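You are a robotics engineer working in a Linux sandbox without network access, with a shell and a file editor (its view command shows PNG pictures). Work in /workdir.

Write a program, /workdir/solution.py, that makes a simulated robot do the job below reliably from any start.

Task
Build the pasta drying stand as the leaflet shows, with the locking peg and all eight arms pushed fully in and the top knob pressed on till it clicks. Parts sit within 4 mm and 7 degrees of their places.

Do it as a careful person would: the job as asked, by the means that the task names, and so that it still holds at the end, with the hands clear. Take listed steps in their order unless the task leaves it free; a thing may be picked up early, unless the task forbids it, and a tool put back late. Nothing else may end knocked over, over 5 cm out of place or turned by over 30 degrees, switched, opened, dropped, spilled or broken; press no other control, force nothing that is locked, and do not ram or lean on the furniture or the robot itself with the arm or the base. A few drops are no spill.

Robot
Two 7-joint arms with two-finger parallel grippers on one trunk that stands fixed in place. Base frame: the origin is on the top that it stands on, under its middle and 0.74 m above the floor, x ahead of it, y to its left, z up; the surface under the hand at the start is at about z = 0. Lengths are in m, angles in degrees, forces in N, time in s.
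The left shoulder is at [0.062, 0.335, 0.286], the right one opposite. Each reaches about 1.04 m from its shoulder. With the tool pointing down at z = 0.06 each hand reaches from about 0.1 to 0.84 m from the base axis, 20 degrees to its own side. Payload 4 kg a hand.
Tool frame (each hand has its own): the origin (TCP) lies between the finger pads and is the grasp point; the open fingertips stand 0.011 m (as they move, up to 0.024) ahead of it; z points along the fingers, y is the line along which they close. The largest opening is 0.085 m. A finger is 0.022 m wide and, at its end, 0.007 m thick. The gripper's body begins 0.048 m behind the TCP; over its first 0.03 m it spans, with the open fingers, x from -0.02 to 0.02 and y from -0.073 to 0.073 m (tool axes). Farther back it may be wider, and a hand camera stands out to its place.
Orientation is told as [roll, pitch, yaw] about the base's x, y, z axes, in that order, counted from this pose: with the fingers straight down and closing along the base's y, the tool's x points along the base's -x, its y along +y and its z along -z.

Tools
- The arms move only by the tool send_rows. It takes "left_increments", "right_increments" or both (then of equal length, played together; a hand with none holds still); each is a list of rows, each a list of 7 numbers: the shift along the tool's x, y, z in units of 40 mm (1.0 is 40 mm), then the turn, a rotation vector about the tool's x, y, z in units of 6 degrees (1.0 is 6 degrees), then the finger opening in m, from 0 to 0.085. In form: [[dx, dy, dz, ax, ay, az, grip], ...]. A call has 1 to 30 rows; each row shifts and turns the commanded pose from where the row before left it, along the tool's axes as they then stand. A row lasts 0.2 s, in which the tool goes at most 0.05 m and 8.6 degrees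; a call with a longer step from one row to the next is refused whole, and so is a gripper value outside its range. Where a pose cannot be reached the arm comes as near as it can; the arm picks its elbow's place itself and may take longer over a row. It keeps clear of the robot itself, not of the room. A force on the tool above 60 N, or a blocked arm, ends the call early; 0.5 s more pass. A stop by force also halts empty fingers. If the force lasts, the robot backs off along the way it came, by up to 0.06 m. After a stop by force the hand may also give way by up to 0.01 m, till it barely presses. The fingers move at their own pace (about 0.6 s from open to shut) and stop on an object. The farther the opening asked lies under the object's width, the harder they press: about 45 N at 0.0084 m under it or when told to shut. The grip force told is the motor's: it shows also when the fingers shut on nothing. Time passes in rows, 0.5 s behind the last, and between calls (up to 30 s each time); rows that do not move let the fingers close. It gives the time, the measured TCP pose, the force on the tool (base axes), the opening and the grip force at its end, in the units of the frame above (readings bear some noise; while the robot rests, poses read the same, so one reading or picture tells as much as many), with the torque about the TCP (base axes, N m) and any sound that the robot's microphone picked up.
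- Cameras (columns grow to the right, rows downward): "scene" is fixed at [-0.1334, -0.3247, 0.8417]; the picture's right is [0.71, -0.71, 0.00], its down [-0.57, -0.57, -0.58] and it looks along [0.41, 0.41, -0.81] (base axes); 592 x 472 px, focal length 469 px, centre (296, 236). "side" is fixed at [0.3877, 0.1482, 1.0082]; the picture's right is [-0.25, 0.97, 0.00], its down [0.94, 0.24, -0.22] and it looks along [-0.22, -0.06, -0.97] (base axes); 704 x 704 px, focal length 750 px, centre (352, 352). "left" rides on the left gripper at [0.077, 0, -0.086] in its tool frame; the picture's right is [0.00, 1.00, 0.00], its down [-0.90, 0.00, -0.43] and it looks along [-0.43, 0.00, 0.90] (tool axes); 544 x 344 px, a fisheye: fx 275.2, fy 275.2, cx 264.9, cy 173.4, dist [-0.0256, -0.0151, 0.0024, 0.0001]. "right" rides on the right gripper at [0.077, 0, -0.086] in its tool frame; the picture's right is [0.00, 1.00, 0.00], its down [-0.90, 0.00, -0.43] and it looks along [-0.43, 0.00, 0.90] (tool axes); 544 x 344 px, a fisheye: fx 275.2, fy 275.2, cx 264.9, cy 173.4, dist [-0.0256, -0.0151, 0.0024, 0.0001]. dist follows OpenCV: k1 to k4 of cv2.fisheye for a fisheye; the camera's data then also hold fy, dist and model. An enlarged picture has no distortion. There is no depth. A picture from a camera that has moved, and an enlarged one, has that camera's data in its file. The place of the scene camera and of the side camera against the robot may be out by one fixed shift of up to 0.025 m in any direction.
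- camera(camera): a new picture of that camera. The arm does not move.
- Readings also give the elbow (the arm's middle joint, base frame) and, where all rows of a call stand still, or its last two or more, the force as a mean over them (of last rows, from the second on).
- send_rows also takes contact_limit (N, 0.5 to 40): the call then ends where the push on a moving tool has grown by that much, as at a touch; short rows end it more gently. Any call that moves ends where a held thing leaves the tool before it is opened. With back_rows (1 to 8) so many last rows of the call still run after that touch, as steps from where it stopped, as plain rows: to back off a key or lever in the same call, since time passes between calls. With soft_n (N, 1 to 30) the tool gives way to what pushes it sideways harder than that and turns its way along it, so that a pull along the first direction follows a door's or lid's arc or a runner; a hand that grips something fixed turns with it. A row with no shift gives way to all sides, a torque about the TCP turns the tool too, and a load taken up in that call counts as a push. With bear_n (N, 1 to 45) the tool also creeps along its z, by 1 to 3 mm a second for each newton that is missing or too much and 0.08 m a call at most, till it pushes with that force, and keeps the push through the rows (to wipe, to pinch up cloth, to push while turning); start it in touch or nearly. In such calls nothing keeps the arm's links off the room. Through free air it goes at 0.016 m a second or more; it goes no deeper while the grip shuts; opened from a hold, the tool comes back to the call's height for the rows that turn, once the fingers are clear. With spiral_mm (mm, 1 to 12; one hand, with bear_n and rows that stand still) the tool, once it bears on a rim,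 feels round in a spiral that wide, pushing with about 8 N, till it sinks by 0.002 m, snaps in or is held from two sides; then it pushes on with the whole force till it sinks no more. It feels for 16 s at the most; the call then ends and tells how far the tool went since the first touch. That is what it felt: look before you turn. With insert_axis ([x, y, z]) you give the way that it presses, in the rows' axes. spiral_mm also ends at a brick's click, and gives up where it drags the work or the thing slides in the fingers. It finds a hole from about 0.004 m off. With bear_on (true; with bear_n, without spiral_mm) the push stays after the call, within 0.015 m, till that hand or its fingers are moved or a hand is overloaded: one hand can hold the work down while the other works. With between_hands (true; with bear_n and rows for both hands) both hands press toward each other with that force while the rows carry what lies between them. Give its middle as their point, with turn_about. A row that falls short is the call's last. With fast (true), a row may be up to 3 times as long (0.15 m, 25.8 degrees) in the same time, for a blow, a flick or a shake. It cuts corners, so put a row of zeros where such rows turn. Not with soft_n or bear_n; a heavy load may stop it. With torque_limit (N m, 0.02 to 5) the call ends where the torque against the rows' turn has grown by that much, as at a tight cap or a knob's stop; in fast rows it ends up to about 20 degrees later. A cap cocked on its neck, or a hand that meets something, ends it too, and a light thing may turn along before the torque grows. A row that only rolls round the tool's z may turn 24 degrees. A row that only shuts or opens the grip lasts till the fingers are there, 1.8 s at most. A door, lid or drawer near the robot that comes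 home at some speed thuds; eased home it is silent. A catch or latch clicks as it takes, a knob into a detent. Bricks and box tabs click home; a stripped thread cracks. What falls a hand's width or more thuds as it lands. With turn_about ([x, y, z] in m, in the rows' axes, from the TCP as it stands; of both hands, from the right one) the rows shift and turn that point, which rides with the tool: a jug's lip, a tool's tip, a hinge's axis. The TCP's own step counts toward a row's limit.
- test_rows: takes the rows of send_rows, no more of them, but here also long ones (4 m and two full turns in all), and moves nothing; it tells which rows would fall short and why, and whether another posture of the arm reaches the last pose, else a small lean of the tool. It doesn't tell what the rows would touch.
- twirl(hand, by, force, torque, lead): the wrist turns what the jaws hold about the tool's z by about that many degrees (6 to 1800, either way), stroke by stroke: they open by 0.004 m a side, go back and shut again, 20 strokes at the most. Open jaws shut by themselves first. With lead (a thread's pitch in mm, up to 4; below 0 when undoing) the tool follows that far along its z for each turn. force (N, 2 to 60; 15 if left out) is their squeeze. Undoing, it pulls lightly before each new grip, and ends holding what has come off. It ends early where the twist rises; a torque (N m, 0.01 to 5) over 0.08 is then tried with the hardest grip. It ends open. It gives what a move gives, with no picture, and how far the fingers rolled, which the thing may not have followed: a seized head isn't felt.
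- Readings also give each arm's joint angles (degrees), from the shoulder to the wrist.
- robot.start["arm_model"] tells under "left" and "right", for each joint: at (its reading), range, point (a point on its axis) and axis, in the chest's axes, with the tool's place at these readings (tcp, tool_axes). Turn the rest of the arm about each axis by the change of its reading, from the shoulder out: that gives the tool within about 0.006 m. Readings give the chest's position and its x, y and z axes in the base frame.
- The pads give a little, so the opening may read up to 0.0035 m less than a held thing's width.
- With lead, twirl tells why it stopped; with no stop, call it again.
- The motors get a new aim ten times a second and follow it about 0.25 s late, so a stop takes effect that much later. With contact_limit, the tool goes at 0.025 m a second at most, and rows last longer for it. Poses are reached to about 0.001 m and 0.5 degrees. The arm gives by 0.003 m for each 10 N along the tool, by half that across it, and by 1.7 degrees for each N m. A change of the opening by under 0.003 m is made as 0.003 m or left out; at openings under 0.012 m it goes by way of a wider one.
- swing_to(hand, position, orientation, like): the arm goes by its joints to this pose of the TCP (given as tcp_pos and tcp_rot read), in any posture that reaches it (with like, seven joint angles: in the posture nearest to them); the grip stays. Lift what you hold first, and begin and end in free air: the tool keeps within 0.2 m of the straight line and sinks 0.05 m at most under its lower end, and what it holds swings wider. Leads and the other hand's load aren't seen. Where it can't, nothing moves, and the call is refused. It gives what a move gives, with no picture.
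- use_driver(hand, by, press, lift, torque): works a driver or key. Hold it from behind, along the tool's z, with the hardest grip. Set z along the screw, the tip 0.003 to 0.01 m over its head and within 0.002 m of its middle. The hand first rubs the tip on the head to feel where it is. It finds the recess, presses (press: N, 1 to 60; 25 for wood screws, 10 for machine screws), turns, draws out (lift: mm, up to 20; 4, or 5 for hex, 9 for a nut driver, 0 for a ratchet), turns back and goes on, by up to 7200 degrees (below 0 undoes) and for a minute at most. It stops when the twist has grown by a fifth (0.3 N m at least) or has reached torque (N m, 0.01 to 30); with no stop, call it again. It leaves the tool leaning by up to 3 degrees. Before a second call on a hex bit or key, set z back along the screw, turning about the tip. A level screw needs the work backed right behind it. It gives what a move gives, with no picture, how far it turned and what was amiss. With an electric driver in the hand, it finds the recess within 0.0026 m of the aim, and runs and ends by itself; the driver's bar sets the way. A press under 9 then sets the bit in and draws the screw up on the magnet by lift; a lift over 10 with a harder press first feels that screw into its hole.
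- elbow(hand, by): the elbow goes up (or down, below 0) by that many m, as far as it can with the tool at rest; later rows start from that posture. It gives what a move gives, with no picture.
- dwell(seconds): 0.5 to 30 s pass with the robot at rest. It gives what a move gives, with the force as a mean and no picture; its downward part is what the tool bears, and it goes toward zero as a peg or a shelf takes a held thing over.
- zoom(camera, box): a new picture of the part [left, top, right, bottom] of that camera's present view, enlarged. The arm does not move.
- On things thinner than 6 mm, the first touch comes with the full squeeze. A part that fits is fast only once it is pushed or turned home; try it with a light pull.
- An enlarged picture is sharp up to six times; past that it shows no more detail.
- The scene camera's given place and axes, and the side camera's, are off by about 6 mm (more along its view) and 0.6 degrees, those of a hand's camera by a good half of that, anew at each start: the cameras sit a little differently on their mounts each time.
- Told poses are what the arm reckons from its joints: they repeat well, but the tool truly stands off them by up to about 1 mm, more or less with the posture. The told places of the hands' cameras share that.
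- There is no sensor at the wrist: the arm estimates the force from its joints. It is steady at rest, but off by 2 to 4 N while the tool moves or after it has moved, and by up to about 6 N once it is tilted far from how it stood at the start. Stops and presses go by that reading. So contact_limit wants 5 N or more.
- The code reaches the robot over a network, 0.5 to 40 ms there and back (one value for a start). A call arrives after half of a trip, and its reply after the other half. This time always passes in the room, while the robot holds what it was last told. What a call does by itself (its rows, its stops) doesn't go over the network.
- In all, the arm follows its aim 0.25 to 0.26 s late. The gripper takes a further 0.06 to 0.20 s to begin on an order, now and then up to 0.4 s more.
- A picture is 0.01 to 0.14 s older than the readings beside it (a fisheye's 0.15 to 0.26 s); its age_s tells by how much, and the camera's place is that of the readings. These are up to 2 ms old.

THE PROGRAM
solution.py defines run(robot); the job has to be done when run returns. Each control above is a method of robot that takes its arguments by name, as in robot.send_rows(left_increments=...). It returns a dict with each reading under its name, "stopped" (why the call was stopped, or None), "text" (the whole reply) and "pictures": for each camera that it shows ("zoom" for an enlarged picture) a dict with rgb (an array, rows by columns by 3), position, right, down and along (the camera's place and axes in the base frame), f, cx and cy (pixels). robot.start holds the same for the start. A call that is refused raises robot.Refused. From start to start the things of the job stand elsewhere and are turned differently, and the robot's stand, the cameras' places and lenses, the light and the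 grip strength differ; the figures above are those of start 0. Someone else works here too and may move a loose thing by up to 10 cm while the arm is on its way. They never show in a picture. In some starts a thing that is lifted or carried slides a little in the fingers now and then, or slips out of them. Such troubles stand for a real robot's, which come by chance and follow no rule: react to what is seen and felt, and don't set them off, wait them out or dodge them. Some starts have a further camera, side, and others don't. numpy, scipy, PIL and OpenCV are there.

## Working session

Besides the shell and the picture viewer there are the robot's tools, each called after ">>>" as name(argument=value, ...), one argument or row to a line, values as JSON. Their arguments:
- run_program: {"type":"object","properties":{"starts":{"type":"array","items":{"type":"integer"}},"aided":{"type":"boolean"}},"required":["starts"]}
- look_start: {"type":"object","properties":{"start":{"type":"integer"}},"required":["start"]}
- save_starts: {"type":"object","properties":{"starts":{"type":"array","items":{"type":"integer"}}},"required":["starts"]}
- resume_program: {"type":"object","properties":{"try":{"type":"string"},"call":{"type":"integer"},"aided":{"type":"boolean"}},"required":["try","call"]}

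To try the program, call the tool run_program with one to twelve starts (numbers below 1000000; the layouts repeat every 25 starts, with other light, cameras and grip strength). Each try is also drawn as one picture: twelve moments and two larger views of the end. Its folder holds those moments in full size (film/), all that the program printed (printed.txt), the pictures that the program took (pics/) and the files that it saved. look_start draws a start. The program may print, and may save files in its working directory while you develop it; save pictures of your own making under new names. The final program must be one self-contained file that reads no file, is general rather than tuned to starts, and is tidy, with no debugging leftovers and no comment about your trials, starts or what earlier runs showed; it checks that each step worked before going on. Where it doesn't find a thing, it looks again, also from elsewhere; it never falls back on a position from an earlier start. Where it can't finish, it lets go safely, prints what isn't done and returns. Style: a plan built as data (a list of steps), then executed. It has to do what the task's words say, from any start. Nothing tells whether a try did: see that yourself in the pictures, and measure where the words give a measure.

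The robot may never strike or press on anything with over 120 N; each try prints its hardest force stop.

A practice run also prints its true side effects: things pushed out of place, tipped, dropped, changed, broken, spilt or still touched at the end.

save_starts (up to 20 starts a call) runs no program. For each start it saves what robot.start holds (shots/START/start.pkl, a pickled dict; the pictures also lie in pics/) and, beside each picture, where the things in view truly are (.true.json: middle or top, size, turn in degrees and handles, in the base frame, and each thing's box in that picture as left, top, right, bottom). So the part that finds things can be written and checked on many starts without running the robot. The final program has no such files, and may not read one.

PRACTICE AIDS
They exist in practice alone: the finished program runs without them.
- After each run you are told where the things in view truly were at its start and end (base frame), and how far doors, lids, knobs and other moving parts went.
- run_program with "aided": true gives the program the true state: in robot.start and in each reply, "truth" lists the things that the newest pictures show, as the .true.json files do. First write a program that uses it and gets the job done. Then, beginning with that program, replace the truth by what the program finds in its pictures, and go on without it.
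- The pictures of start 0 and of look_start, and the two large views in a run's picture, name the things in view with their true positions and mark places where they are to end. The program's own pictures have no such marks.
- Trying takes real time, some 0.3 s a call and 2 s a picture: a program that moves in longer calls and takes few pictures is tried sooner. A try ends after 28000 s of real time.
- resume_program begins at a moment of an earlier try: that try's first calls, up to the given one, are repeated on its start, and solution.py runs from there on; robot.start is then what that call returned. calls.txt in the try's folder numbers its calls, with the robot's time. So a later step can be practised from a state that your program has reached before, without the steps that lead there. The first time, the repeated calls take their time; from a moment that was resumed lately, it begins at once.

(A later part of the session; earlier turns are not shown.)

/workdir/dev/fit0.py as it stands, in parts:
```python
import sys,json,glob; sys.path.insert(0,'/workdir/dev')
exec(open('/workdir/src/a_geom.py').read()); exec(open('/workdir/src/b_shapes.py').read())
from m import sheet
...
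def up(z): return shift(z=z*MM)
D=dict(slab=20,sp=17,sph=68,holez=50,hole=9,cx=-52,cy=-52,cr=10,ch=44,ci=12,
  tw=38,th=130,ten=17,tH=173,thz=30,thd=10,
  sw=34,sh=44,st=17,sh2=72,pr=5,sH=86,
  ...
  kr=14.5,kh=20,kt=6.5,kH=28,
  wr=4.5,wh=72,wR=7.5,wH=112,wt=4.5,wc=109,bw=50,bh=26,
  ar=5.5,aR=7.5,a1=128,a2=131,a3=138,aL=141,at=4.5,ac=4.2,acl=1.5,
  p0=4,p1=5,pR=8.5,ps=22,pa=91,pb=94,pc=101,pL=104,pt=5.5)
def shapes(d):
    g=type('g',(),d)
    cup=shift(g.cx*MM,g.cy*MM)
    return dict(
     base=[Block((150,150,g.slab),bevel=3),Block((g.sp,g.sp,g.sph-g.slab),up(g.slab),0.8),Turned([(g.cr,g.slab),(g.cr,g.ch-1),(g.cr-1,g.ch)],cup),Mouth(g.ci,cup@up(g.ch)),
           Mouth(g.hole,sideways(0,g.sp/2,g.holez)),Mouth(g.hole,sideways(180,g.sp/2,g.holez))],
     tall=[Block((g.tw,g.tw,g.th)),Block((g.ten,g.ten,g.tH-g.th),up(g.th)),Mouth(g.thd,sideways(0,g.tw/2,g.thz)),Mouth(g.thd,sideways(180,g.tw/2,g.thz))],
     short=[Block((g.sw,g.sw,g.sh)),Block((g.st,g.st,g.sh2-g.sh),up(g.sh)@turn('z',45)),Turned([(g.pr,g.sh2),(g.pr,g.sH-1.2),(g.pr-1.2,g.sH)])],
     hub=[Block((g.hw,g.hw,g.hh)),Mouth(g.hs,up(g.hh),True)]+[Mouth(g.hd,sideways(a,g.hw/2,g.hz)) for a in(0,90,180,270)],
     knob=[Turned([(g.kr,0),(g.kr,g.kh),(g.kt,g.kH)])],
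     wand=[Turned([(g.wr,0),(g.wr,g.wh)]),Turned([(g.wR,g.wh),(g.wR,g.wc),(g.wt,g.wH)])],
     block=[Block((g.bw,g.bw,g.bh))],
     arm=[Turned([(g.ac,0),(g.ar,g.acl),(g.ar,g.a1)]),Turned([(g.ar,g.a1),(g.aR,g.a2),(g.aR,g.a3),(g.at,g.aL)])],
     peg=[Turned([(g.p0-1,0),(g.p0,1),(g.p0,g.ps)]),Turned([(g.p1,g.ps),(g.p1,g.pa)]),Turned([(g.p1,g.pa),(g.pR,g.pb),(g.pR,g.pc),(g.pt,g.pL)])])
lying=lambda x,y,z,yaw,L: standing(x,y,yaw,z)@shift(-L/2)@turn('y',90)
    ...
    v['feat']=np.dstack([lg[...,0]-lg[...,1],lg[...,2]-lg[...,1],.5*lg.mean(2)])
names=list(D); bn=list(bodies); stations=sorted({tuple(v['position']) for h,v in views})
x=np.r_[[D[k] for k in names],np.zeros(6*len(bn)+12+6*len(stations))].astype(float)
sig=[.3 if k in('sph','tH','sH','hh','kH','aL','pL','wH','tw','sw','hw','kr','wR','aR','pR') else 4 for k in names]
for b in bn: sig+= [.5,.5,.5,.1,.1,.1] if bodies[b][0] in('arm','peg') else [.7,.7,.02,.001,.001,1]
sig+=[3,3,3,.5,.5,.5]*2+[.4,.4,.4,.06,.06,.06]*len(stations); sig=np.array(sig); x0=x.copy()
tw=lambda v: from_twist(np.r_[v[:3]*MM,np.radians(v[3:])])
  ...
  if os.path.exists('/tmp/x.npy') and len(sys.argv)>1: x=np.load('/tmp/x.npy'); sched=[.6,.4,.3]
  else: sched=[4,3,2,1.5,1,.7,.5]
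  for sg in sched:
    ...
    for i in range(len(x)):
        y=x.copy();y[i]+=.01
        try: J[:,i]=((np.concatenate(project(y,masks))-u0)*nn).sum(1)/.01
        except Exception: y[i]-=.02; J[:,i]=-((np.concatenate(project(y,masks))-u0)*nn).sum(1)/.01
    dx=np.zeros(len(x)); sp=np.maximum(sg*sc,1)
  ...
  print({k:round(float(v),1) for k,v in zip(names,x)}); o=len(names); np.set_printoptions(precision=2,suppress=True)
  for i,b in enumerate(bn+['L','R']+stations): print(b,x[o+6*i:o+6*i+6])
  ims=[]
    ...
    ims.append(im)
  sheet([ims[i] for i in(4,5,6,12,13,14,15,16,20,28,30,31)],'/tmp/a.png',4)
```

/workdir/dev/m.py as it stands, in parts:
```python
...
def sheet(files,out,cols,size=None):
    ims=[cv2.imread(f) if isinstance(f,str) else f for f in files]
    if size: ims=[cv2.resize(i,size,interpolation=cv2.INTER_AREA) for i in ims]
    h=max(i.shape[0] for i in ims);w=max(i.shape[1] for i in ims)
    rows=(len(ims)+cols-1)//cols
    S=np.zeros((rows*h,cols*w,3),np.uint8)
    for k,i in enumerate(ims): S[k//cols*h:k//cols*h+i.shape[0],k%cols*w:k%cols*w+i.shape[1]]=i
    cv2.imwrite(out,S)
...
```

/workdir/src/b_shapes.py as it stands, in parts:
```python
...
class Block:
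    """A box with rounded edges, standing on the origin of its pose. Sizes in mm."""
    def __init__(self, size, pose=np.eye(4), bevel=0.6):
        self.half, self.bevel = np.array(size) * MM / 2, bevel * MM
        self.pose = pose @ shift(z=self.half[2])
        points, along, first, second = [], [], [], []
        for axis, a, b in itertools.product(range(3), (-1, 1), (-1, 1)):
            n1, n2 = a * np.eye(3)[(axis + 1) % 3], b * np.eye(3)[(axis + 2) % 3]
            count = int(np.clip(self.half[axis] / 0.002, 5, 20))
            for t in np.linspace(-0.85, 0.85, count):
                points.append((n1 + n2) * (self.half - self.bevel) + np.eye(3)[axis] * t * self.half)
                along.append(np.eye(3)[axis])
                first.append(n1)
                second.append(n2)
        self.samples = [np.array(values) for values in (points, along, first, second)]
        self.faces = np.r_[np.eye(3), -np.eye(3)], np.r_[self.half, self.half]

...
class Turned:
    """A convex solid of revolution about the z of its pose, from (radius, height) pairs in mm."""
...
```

View /tmp/a.png

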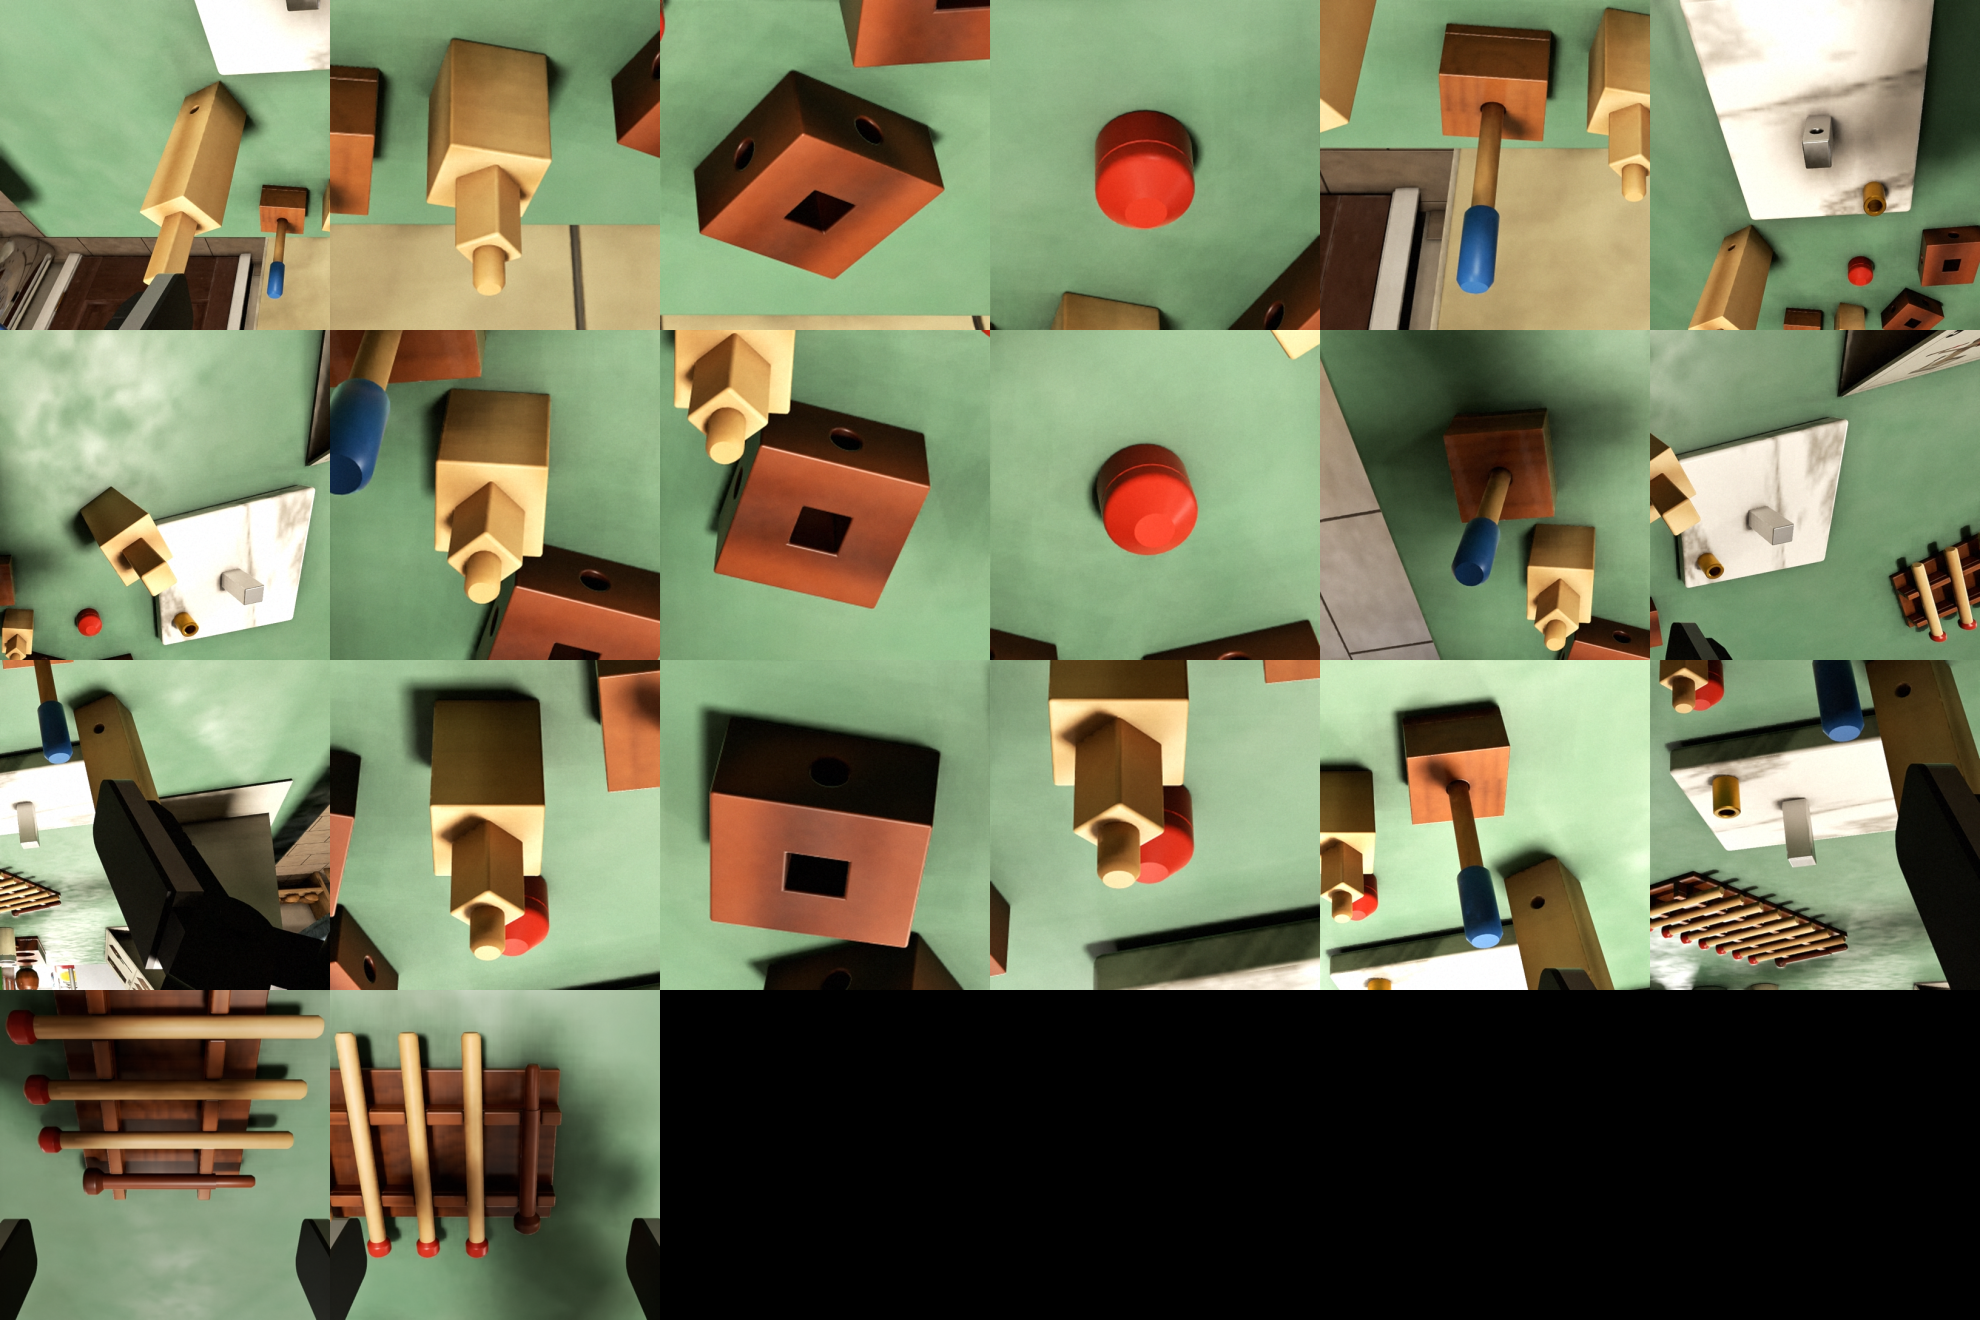

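```bash
cd /workdir; python3 - <<'E'
s=open('dev/fit0.py').read()
s=s.replace("x0=x.copy()","x[:len(names)]+=np.random.RandomState(0).uniform(.03,.2,len(names)); x0=x.copy()").replace("y[i]+=.01","y[i]+=1e-4").replace("y[i]-=.02","y[i]-=2e-4").replace("/.01","/1e-4")
open('dev/fit0.py','w').write(s)
E
time python3 dev/fit0.py
```

```text
4 0.964872637633525
3 0.9793075189510346
2 0.9672328877274098
1.5 0.9532238924050633
1 0.9190951299022029
0.7 0.8801775147928994
0.5 0.852586887835703
{'slab': 24.0, 'sp': 17.7, 'sph': 68.1, 'holez': 52.8, 'hole': 8.5, 'cx': -55.2, 'cy': -48.6, 'cr': 0.8, 'ch': 42.8, 'ci': 0.1, 'tw': 37.9, 'th': 124.7, 'ten': 15.7, 'tH': 172.7, 'thz': 25.0, 'thd': -0.1, 'sw': 34.2, 'sh': 45.5, 'st': 16.0, 'sh2': 72.6, 'pr': 4.9, 'sH': 86.1, 'hw': 58.0, 'hh': 27.4, 'hs': 16.2, 'hd': 0.0, 'hz': 10.2, 'kr': 14.0, 'kh': 19.8, 'kt': 6.1, 'kH': 28.0, 'wr': 4.9, 'wh': 79.1, 'wR': 7.2, 'wH': 112.2, 'wt': 5.6, 'wc': 108.7, 'bw': 48.1, 'bh': 29.4, 'ar': -0.0, 'aR': 8.6, 'a1': 130.5, 'a2': 129.5, 'a3': 129.3, 'aL': 141.3, 'at': 1.0, 'ac': 4.9, 'acl': 4.4, 'p0': 0.1, 'p1': -0.0, 'pR': 8.2, 'ps': 23.0, 'pa': 93.5, 'pb': 99.2, 'pc': 100.2, 'pL': 104.0, 'pt': 1.7}
base [ 0.81  0.91 -0.   -0.   -0.    0.02]
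tall [ 0.72  0.89  0.   -0.    0.   -0.99]
short [-0.14  0.46 -0.   -0.   -0.    1.11]
hub [-0.3   0.06 -0.01 -0.   -0.   -0.1 ]
hub2 [ 0.86  0.31 -0.   -0.    0.    0.52]
knob [ 0.79 -0.74  0.01 -0.   -0.    0.  ]
wand [ 0.8  -0.22  0.   -0.   -0.    0.  ]
block [-0.02  0.74  0.01 -0.    0.   -0.1 ]
arm [ 2.21  0.07 -0.23 -0.05 -0.09  0.  ]
arm2 [ 0.3  -0.62 -0.6   0.11 -0.1   0.  ]
peg [ 1.56  0.56  1.01 -0.1   0.   -0.  ]
L [ 1.09 -2.32 -1.1   0.14  0.24  0.04]
R [ 0.05  0.73 -3.48  0.24 -0.43 -0.05]
(0.2436, -0.1943, 0.1882) [-0.02  2.66  1.27 -0.16 -0.02 -0.02]
(0.2448, 0.0962, 0.2652) [-0.09 -0.37  0.04  0.   -0.01 -0.07]
(0.2448, 0.0963, 0.2652) [-0.28 -0.3   0.5   0.    0.01 -0.05]
(0.2712, -0.0427, 0.2271) [ 0.56 -0.63 -0.29  0.01  0.09 -0.01]
(0.2713, -0.0429, 0.2271) [ 0.55 -0.14  0.34  0.02  0.05 -0.01]
(0.3399, 0.013, 0.284) [ 0.26  0.08  0.41  0.04  0.03 -0.  ]
(0.3399, 0.013, 0.2841) [ 0.21 -0.08  0.36  0.    0.04 -0.01]
(0.3399, 0.013, 0.2842) [ 0.13  0.02  0.62 -0.    0.04 -0.05]
(0.3399, 0.0131, 0.2843) [ 0.02 -0.1   0.17  0.03  0.02 -0.09]
(0.3704, -0.1093, 0.1772) [ 0.71 -0.16 -0.52  0.08  0.    0.09]
(0.3877, 0.5733, 0.2441) [ 0.13 -0.11 -0.86 -0.05 -0.03  0.07]
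(0.3877, 0.5735, 0.2442) [ 0.17  0.01 -0.27 -0.06 -0.02  0.02]
(0.3878, 0.5736, 0.2443) [-0.08  0.28  0.06 -0.03  0.02 -0.03]
(0.3879, 0.5736, 0.2443) [-0.03  0.17  0.07 -0.04 -0.   -0.02]
(0.3879, 0.5737, 0.2444) [ 0.11  0.14  0.12 -0.03 -0.02  0.02]
(0.388, 0.5736, 0.2442) [-0.17  0.03  0.08 -0.06 -0.05  0.09]
(0.3907, -0.0857, 0.1951) [ 0.56 -0.11  0.36  0.01 -0.01  0.03]
(0.3907, -0.0856, 0.1951) [ 0.28 -0.29 -0.15 -0.06  0.07  0.01]
(0.3908, -0.0857, 0.1952) [ 0.33  0.02 -0.25  0.03  0.07  0.04]
(0.3931, -0.2753, 0.2199) [-2.61 -0.66 -1.38  0.06 -0.24 -0.02]
(0.5229, 0.2834, 0.3384) [-0.06  0.05 -0.24  0.11 -0.01 -0.01]
(0.5229, 0.2835, 0.3383) [-0.22 -0.36 -0.17  0.01 -0.02 -0.03]
(0.523, 0.2835, 0.3383) [-0.44 -0.17 -0.37  0.09  0.    0.04]
real	3m35.880s
user	3m40.812s
sys	0m0.352s
```

```bash
cd /workdir; python3 - <<'E'
s=open('dev/fit0.py').read()
s=s.replace("D=dict(slab=20","D=dict(slab=22").replace("cx=-52,cy=-52","cx=-56,cy=-48").replace("ten=17","ten=16").replace("st=17","st=16").replace("hs=18","hs=17").replace("wh=72","wh=79").replace("th=130","th=125").replace("sh=44","sh=46").replace("bw=50,bh=26","bw=48,bh=29").replace("wr=4.5","wr=5").replace("wt=4.5","wt=5.5").replace("ar=5.5","ar=5")
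s=s.replace("else 4 for k in names]","else .5 if k in('cr','ci','thd','hd','ar','p0','p1','at','ac','acl','pt','hole') else 3 for k in names]")
s=s.replace("sched=[4,3,2,1.5,1,.7,.5]","sched=[1.6,1,.6,.4]")
s=s.replace("tuple(v['position'])","tuple(np.round(v['along'],1))").replace("x0=x.copy()","x0=x.copy(); o=len(names)+6*len(bn); x[o:o+12]=[1.09,-2.32,-1.1,.14,.24,.04,.05,.73,-3.48,.24,-.43,-.05]")
s=s.replace("sheet([ims[i] for i in(4,5,6,12,13,14,15,16,20,28,30,31)],'/tmp/a.png',4)","sheet([ims[i] for i in(4,5,6,12,13,14,16,30,31)],'/tmp/a.png',3)")
open('dev/fit0.py','w').write(s)
E
time python3 dev/fit0.py
```

```text
1.6 0.9225939269171385
1 0.8982591472949025
0.6 0.8689224362311296
0.4 0.8462652596730809
{'slab': 23.9, 'sp': 17.8, 'sph': 68.0, 'holez': 52.7, 'hole': 8.6, 'cx': -57.1, 'cy': -46.3, 'cr': 11.8, 'ch': 43.9, 'ci': 10.3, 'tw': 37.9, 'th': 124.8, 'ten': 15.7, 'tH': 172.4, 'thz': 28.7, 'thd': 7.9, 'sw': 34.1, 'sh': 45.5, 'st': 16.0, 'sh2': 72.7, 'pr': 4.9, 'sH': 86.1, 'hw': 58.0, 'hh': 27.4, 'hs': 16.4, 'hd': 9.9, 'hz': 14.3, 'kr': 14.0, 'kh': 19.8, 'kt': 6.1, 'kH': 28.0, 'wr': 4.9, 'wh': 79.1, 'wR': 7.2, 'wH': 112.2, 'wt': 5.6, 'wc': 108.8, 'bw': 48.1, 'bh': 29.5, 'ar': 5.1, 'aR': 7.1, 'a1': 128.7, 'a2': 132.3, 'a3': 137.4, 'aL': 140.5, 'at': 4.2, 'ac': 2.3, 'acl': 2.1, 'p0': 2.5, 'p1': 4.7, 'pR': 8.2, 'ps': 24.0, 'pa': 92.6, 'pb': 96.5, 'pc': 101.6, 'pL': 104.0, 'pt': 6.2}
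base [ 0.16  0.17 -0.   -0.   -0.   -0.32]
tall [ 0.35  0.37  0.   -0.    0.   -1.02]
short [-0.39  0.13 -0.   -0.   -0.    0.9 ]
hub [-0.66 -0.39 -0.02 -0.   -0.   -0.14]
hub2 [ 0.04 -0.24 -0.   -0.    0.    0.22]
knob [ 0.27 -0.26  0.01 -0.   -0.    0.  ]
wand [ 0.53 -0.03  0.   -0.    0.    0.  ]
block [-0.21  0.4   0.01 -0.    0.   -0.17]
arm [-0.96 -0.09 -0.39  0.05  0.17  0.  ]
arm2 [-1.02 -0.43 -0.7   0.04  0.07  0.  ]
peg [ 0.15  0.38 -0.14  0.03  0.01 -0.  ]
L [ 1.59 -2.   -0.63  0.18  0.14  0.11]
R [ 1.45  0.87 -2.97  0.33 -0.5   0.11]
(np.float64(-0.5), np.float64(0.1), np.float64(-0.9)) [-0.29 -0.01 -0.17  0.05 -0.01 -0.03]
(np.float64(-0.4), np.float64(-0.2), np.float64(-0.9)) [ 0.05 -0.08 -0.06  0.   -0.   -0.09]
(np.float64(-0.2), np.float64(-0.7), np.float64(-0.6)) [-0.01 -0.27 -0.41 -0.07 -0.06  0.03]
(np.float64(-0.2), np.float64(0.7), np.float64(-0.6)) [ 0.02  0.17 -0.35 -0.09  0.06  0.  ]
(np.float64(-0.1), np.float64(0.8), np.float64(-0.6)) [ 0.64  0.03 -0.88 -0.   -0.03  0.06]
(np.float64(0.0), np.float64(0.8), np.float64(-0.6)) [0.33 0.24 0.57 0.02 0.07 0.  ]
(np.float64(0.3), np.float64(-0.6), np.float64(-0.8)) [-0.61  0.35  0.85  0.07 -0.08  0.05]
(np.float64(0.3), np.float64(0.6), np.float64(-0.8)) [ 0.32  0.05  0.18 -0.02  0.08 -0.01]
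(np.float64(0.4), np.float64(0.0), np.float64(-0.9)) [-0.39 -0.5   0.21  0.04 -0.03 -0.01]
real	1m23.027s
user	1m25.060s
sys	0m0.264s
```

View /tmp/a.png

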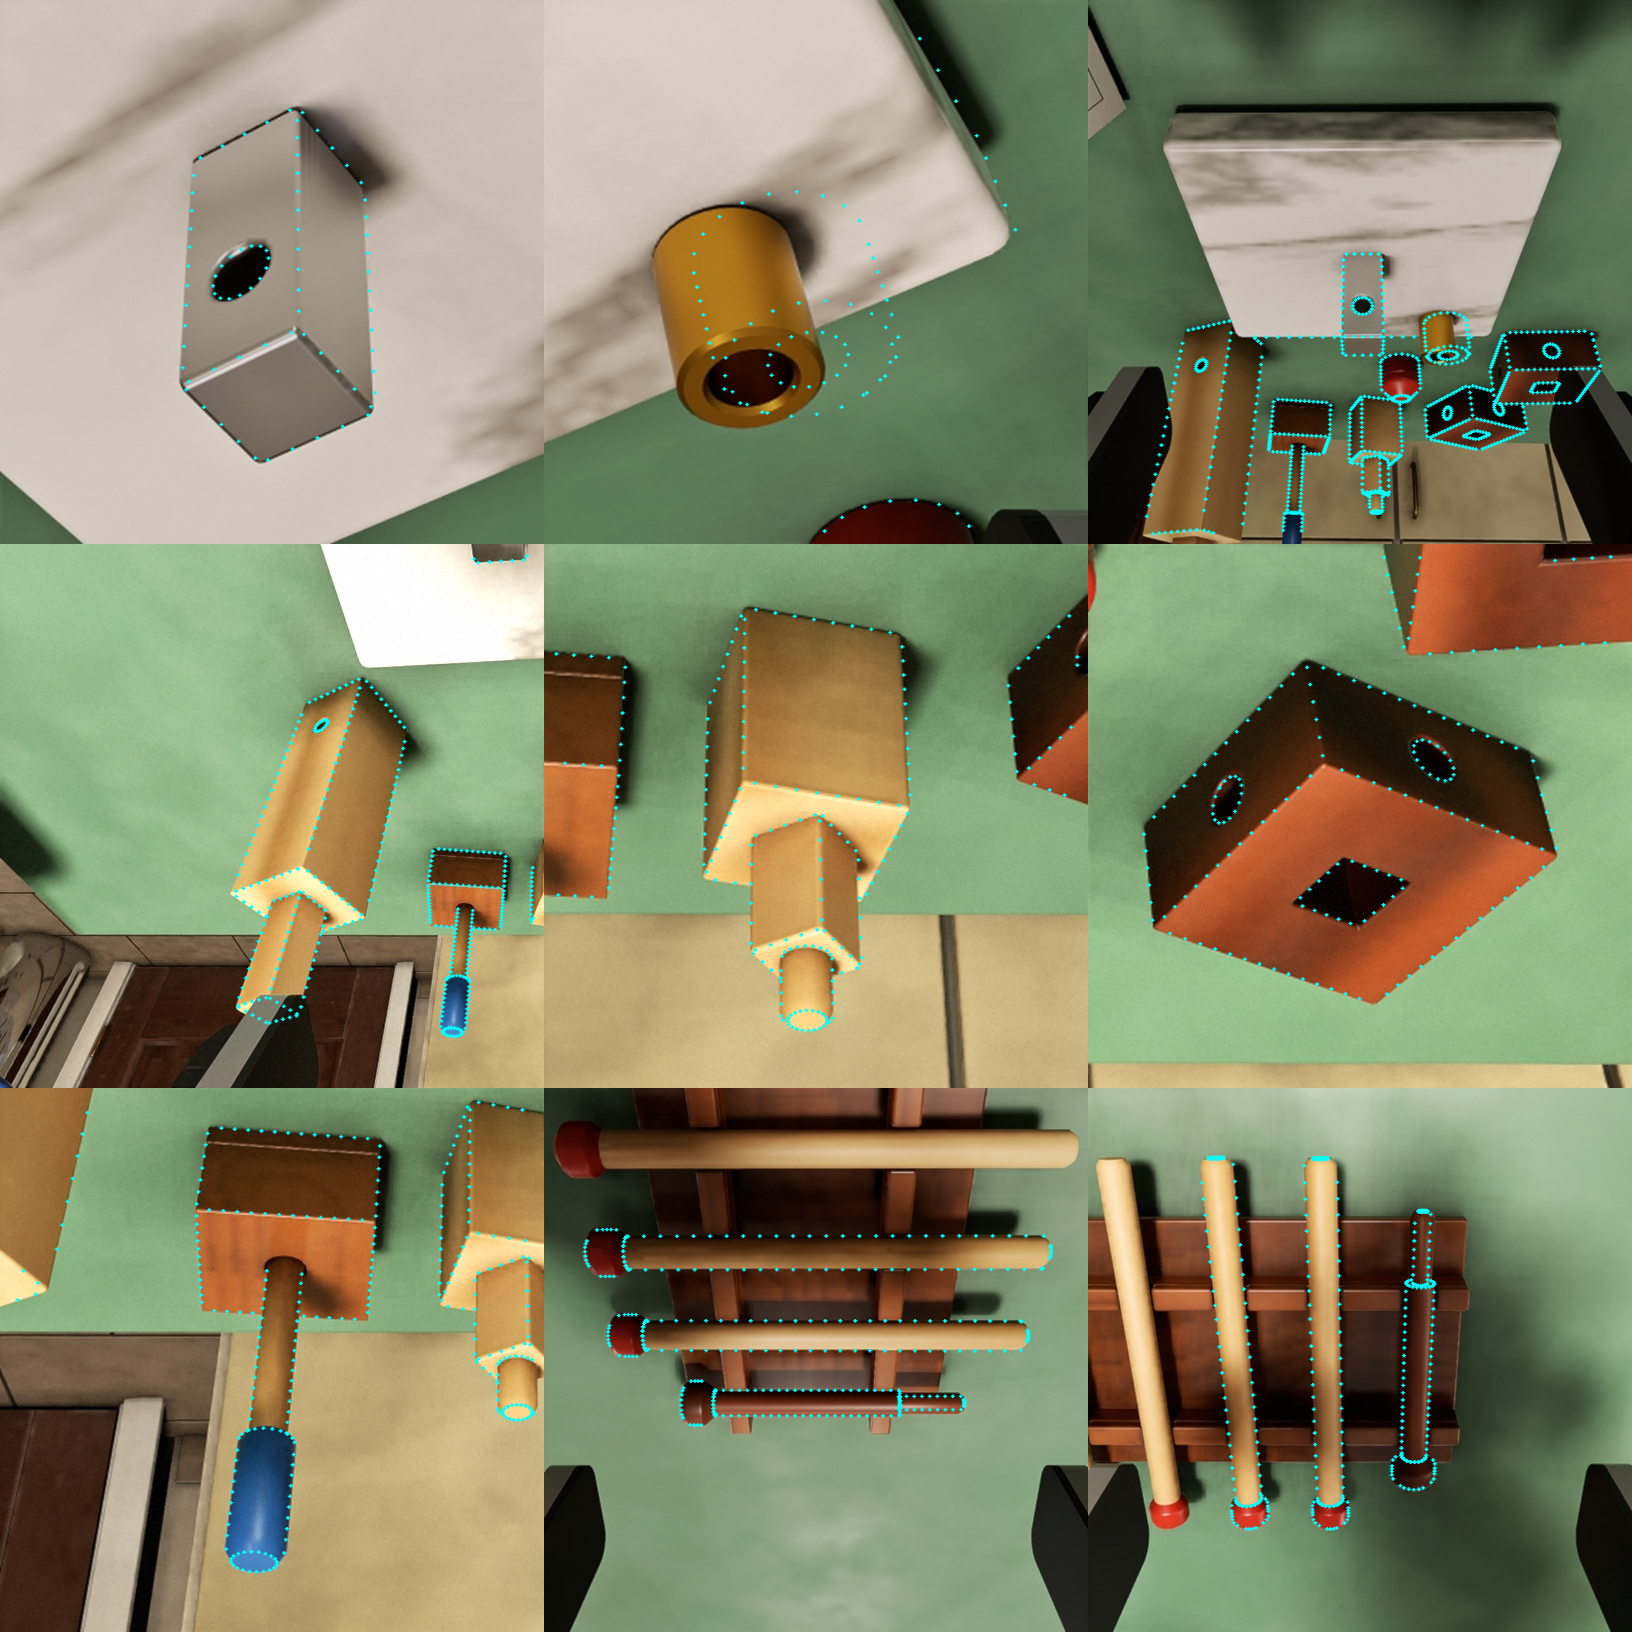

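```bash
cd /workdir; python3 - <<'E'
s=open('src/b_shapes.py').read()
s=s.replace("np.r_[self.half, self.half]","np.r_[self.half, self.half] - self.bevel / 3")
open('src/b_shapes.py','w').write(s)
s=open('dev/fit0.py').read()
s=s.replace("D=dict(slab=22","D=dict(slab=24").replace("cx=-56,cy=-48,cr=10,ch=44,ci=12","cx=-50,cy=-50,cr=9,ch=46,ci=10.6").replace("p0=4,p1=5,pR=8.5,ps=22,pa=91,pb=94","p0=4,p1=4.8,pR=8.3,ps=25,pa=92.5,pb=96").replace("thz=30,thd=10","thz=29,thd=8.5").replace("holez=50","holez=53").replace("hd=12","hd=10.4").replace("sp=17","sp=18").replace("a1=128,a2=131,a3=138","a1=129,a2=132,a3=137.5").replace("ac=4.2","ac=3.7")
s=s.replace("sched=[1.6,1,.6,.4]","sched=[.9,.6,.4,.3]").replace("[1.09,-2.32,-1.1,.14,.24,.04,.05,.73,-3.48,.24,-.43,-.05]","[1.59,-2,-.63,.18,.14,.11,1.45,.87,-2.97,.33,-.5,.11]")
s=s.replace("in(4,5,6,12,13,14,16,30,31)]","in(2,5,6,8,15,31)]").replace("enumerate(bn+['L','R']+stations)","enumerate(bn+['L','R'])")
open('dev/fit0.py','w').write(s)
E
time python3 dev/fit0.py
```

```text
0.9 0.8956762431993891
0.6 0.8624151448513242
0.4 0.8337476099426386
0.3 0.8183386030468526
{'slab': 22.7, 'sp': 17.6, 'sph': 67.7, 'holez': 52.3, 'hole': 8.6, 'cx': -49.2, 'cy': -49.7, 'cr': 5.9, 'ch': 46.3, 'ci': 10.0, 'tw': 37.4, 'th': 123.7, 'ten': 15.3, 'tH': 172.2, 'thz': 28.8, 'thd': 7.7, 'sw': 33.8, 'sh': 45.1, 'st': 15.8, 'sh2': 72.0, 'pr': 4.8, 'sH': 85.3, 'hw': 57.3, 'hh': 27.2, 'hs': 16.3, 'hd': 9.8, 'hz': 14.3, 'kr': 13.9, 'kh': 19.7, 'kt': 6.0, 'kH': 27.9, 'wr': 4.8, 'wh': 78.3, 'wR': 7.1, 'wH': 111.0, 'wt': 5.5, 'wc': 107.5, 'bw': 47.5, 'bh': 29.3, 'ar': 5.0, 'aR': 7.1, 'a1': 128.3, 'a2': 131.8, 'a3': 137.2, 'aL': 140.2, 'at': 3.7, 'ac': 1.6, 'acl': 2.5, 'p0': 2.5, 'p1': 4.7, 'pR': 8.1, 'ps': 24.0, 'pa': 92.0, 'pb': 96.2, 'pc': 101.4, 'pL':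 103.6, 'pt': 5.7}
base [-1.24  0.14 -0.03 -0.    0.   -0.43]
tall [ 0.08 -0.71  0.02 -0.   -0.   -1.04]
short [ 1.27  0.79 -0.   -0.   -0.    0.81]
hub [ 0.23  1.47 -0.03 -0.   -0.   -0.12]
hub2 [ 0.62  1.16  0.02 -0.    0.    0.23]
knob [ 0.64 -1.04  0.02 -0.   -0.    0.  ]
wand [-0.07 -1.99 -0.    0.   -0.    0.  ]
block [ 1.82  0.08  0.01 -0.    0.   -0.14]
arm [-0.46  0.24 -0.24  0.08  0.2  -0.  ]
arm2 [-0.59  0.09 -0.5   0.07  0.16 -0.  ]
peg [ 0.64  0.51  0.24  0.04  0.03 -0.  ]
L [ 2.27 -1.83  3.63  0.24  0.14  0.13]
R [ 1.95  1.78 -0.41  0.49 -0.53  0.14]
real	1m21.940s
user	1m24.252s
sys	0m0.168s
```

View /tmp/a.png

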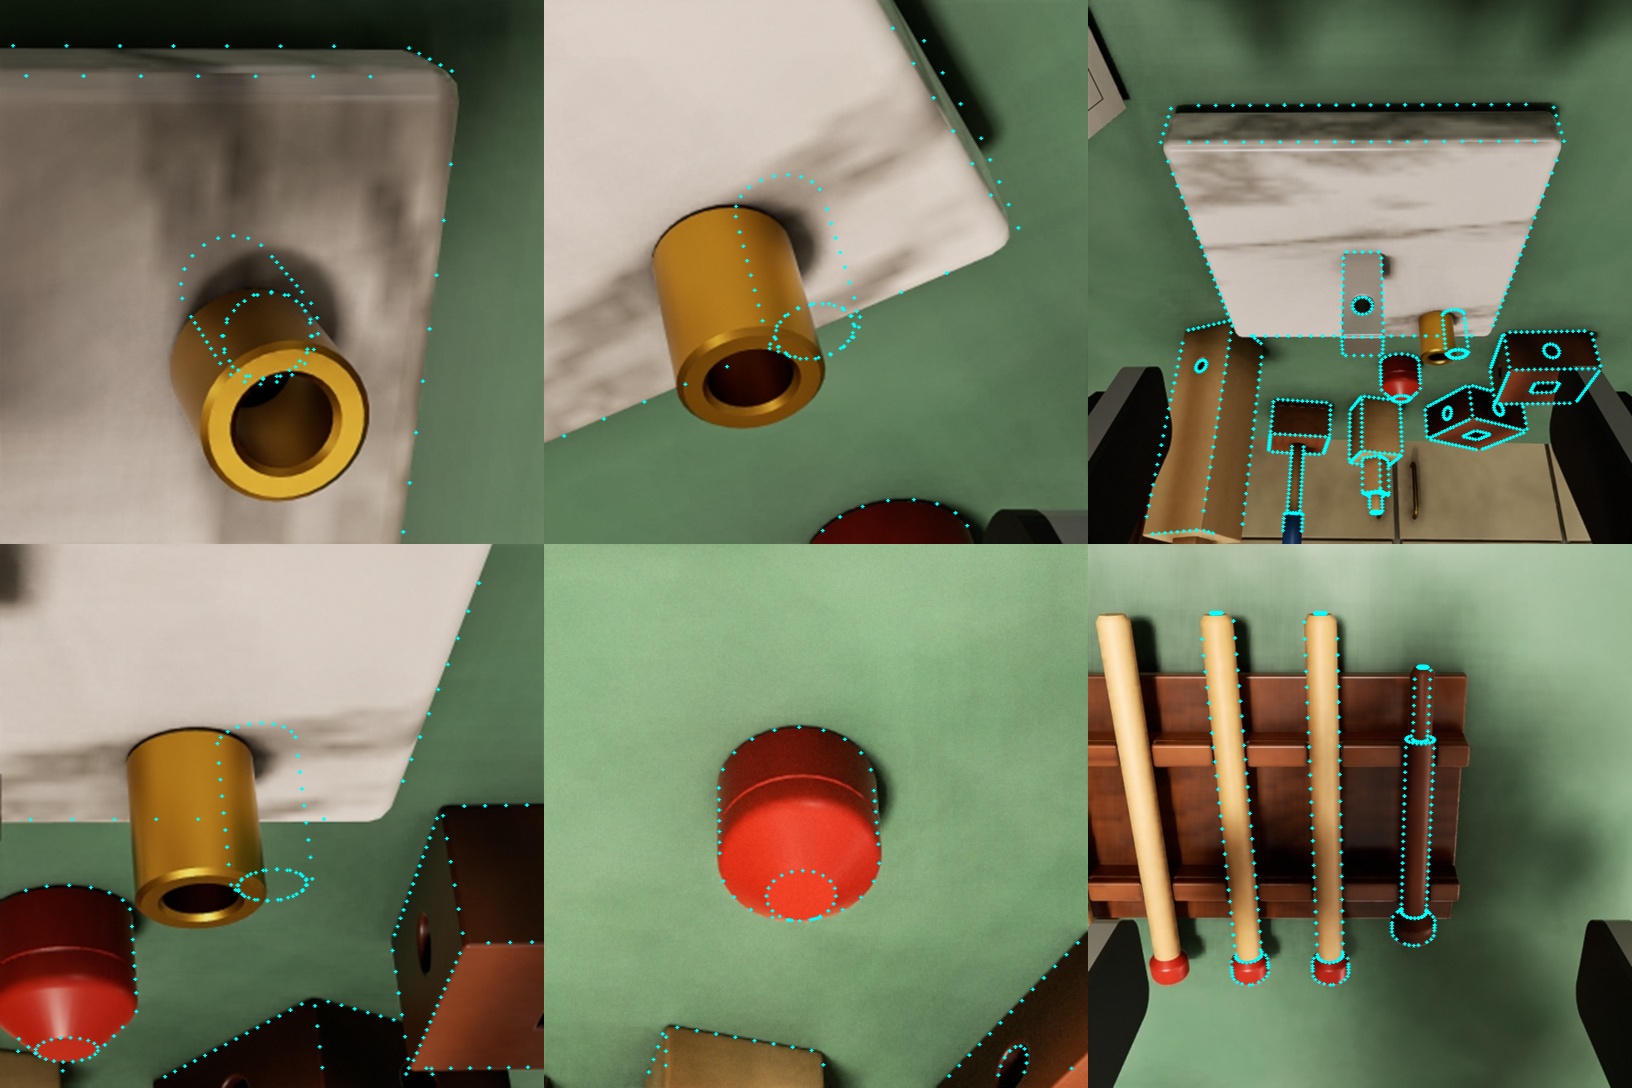

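```bash
cd /workdir; python3 - <<'E'
s=open('dev/fit0.py').read()
s=s.replace("D=dict(slab=24","D=dict(s0=4,slab=24").replace("cx=-50,cy=-50,cr=9,ch=46,ci=10.6","cx=-53,cy=-40,cr=9,ch=48,ci=10.6").replace("Block((150,150,g.slab),bevel=3)","Block((150,150,g.slab-g.s0),up(g.s0),bevel=3)")
s=s.replace("p0=4,p1=4.8","p0=4.2,p1=4.3").replace("Turned([(g.p0-1,0),(g.p0,1),(g.p0,g.ps)]),Turned([(g.p1,g.ps),(g.p1,g.pa)])","Turned([(g.p0-1.5,0),(g.p0,2),(g.p1,g.pa)])")
s=s.replace("sched=[.9,.6,.4,.3]","sched=[1,.7,.5,.4,.3]").replace("in(2,5,6,8,15,31)]","in(2,5,6,8,30,31)]")
open('dev/fit0.py','w').write(s)
E
time python3 dev/fit0.py
```

```text
1 0.9478824211951267
0.7 0.9200115506786024
0.5 0.896654776824448
0.4 0.8835523772709702
0.3 0.8647132772459143
{'s0': 2.7, 'slab': 24.0, 'sp': 17.8, 'sph': 68.0, 'holez': 52.6, 'hole': 8.7, 'cx': -52.2, 'cy': -40.1, 'cr': 9.3, 'ch': 47.7, 'ci': 10.4, 'tw': 37.9, 'th': 124.7, 'ten': 15.7, 'tH': 172.4, 'thz': 28.7, 'thd': 7.8, 'sw': 34.2, 'sh': 45.6, 'st': 16.0, 'sh2': 72.8, 'pr': 4.9, 'sH': 86.2, 'hw': 58.1, 'hh': 27.5, 'hs': 16.5, 'hd': 9.9, 'hz': 14.3, 'kr': 14.1, 'kh': 19.7, 'kt': 6.0, 'kH': 28.0, 'wr': 4.9, 'wh': 79.2, 'wR': 7.2, 'wH': 112.3, 'wt': 5.6, 'wc': 108.9, 'bw': 48.1, 'bh': 29.6, 'ar': 5.1, 'aR': 7.1, 'a1': 129.0, 'a2': 132.6, 'a3': 138.0, 'aL': 140.6, 'at': 4.3, 'ac': 1.9, 'acl': 2.5, 'p0': 3.5, 'p1': 5.0, 'pR': 8.2, 'ps': 25.2, 'pa': 92.3, 'pb': 96.8, 'pc': 102.0, 'pL': 104.0, 'pt': 6.0}
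base [ 0.12  0.1  -0.   -0.   -0.   -0.36]
tall [ 0.33  0.39  0.    0.    0.   -1.  ]
short [-0.44  0.14 -0.   -0.   -0.    0.83]
hub [-0.68 -0.42 -0.02 -0.   -0.   -0.1 ]
hub2 [ 0.08 -0.27 -0.01 -0.    0.    0.27]
knob [ 0.26 -0.24  0.01 -0.   -0.    0.  ]
wand [ 0.53  0.04  0.   -0.    0.    0.  ]
block [-0.27  0.43  0.01 -0.    0.   -0.14]
arm [-0.85 -0.   -0.62  0.08  0.14 -0.  ]
arm2 [-0.91 -0.37 -0.88  0.07  0.08 -0.  ]
peg [-0.12  0.32 -0.11  0.02  0.1   0.  ]
L [ 1.65 -1.98 -0.78  0.19  0.13  0.11]
R [ 1.55  0.64 -2.95  0.28 -0.51  0.11]
real	1m40.400s
user	1m43.391s
sys	0m0.288s
```

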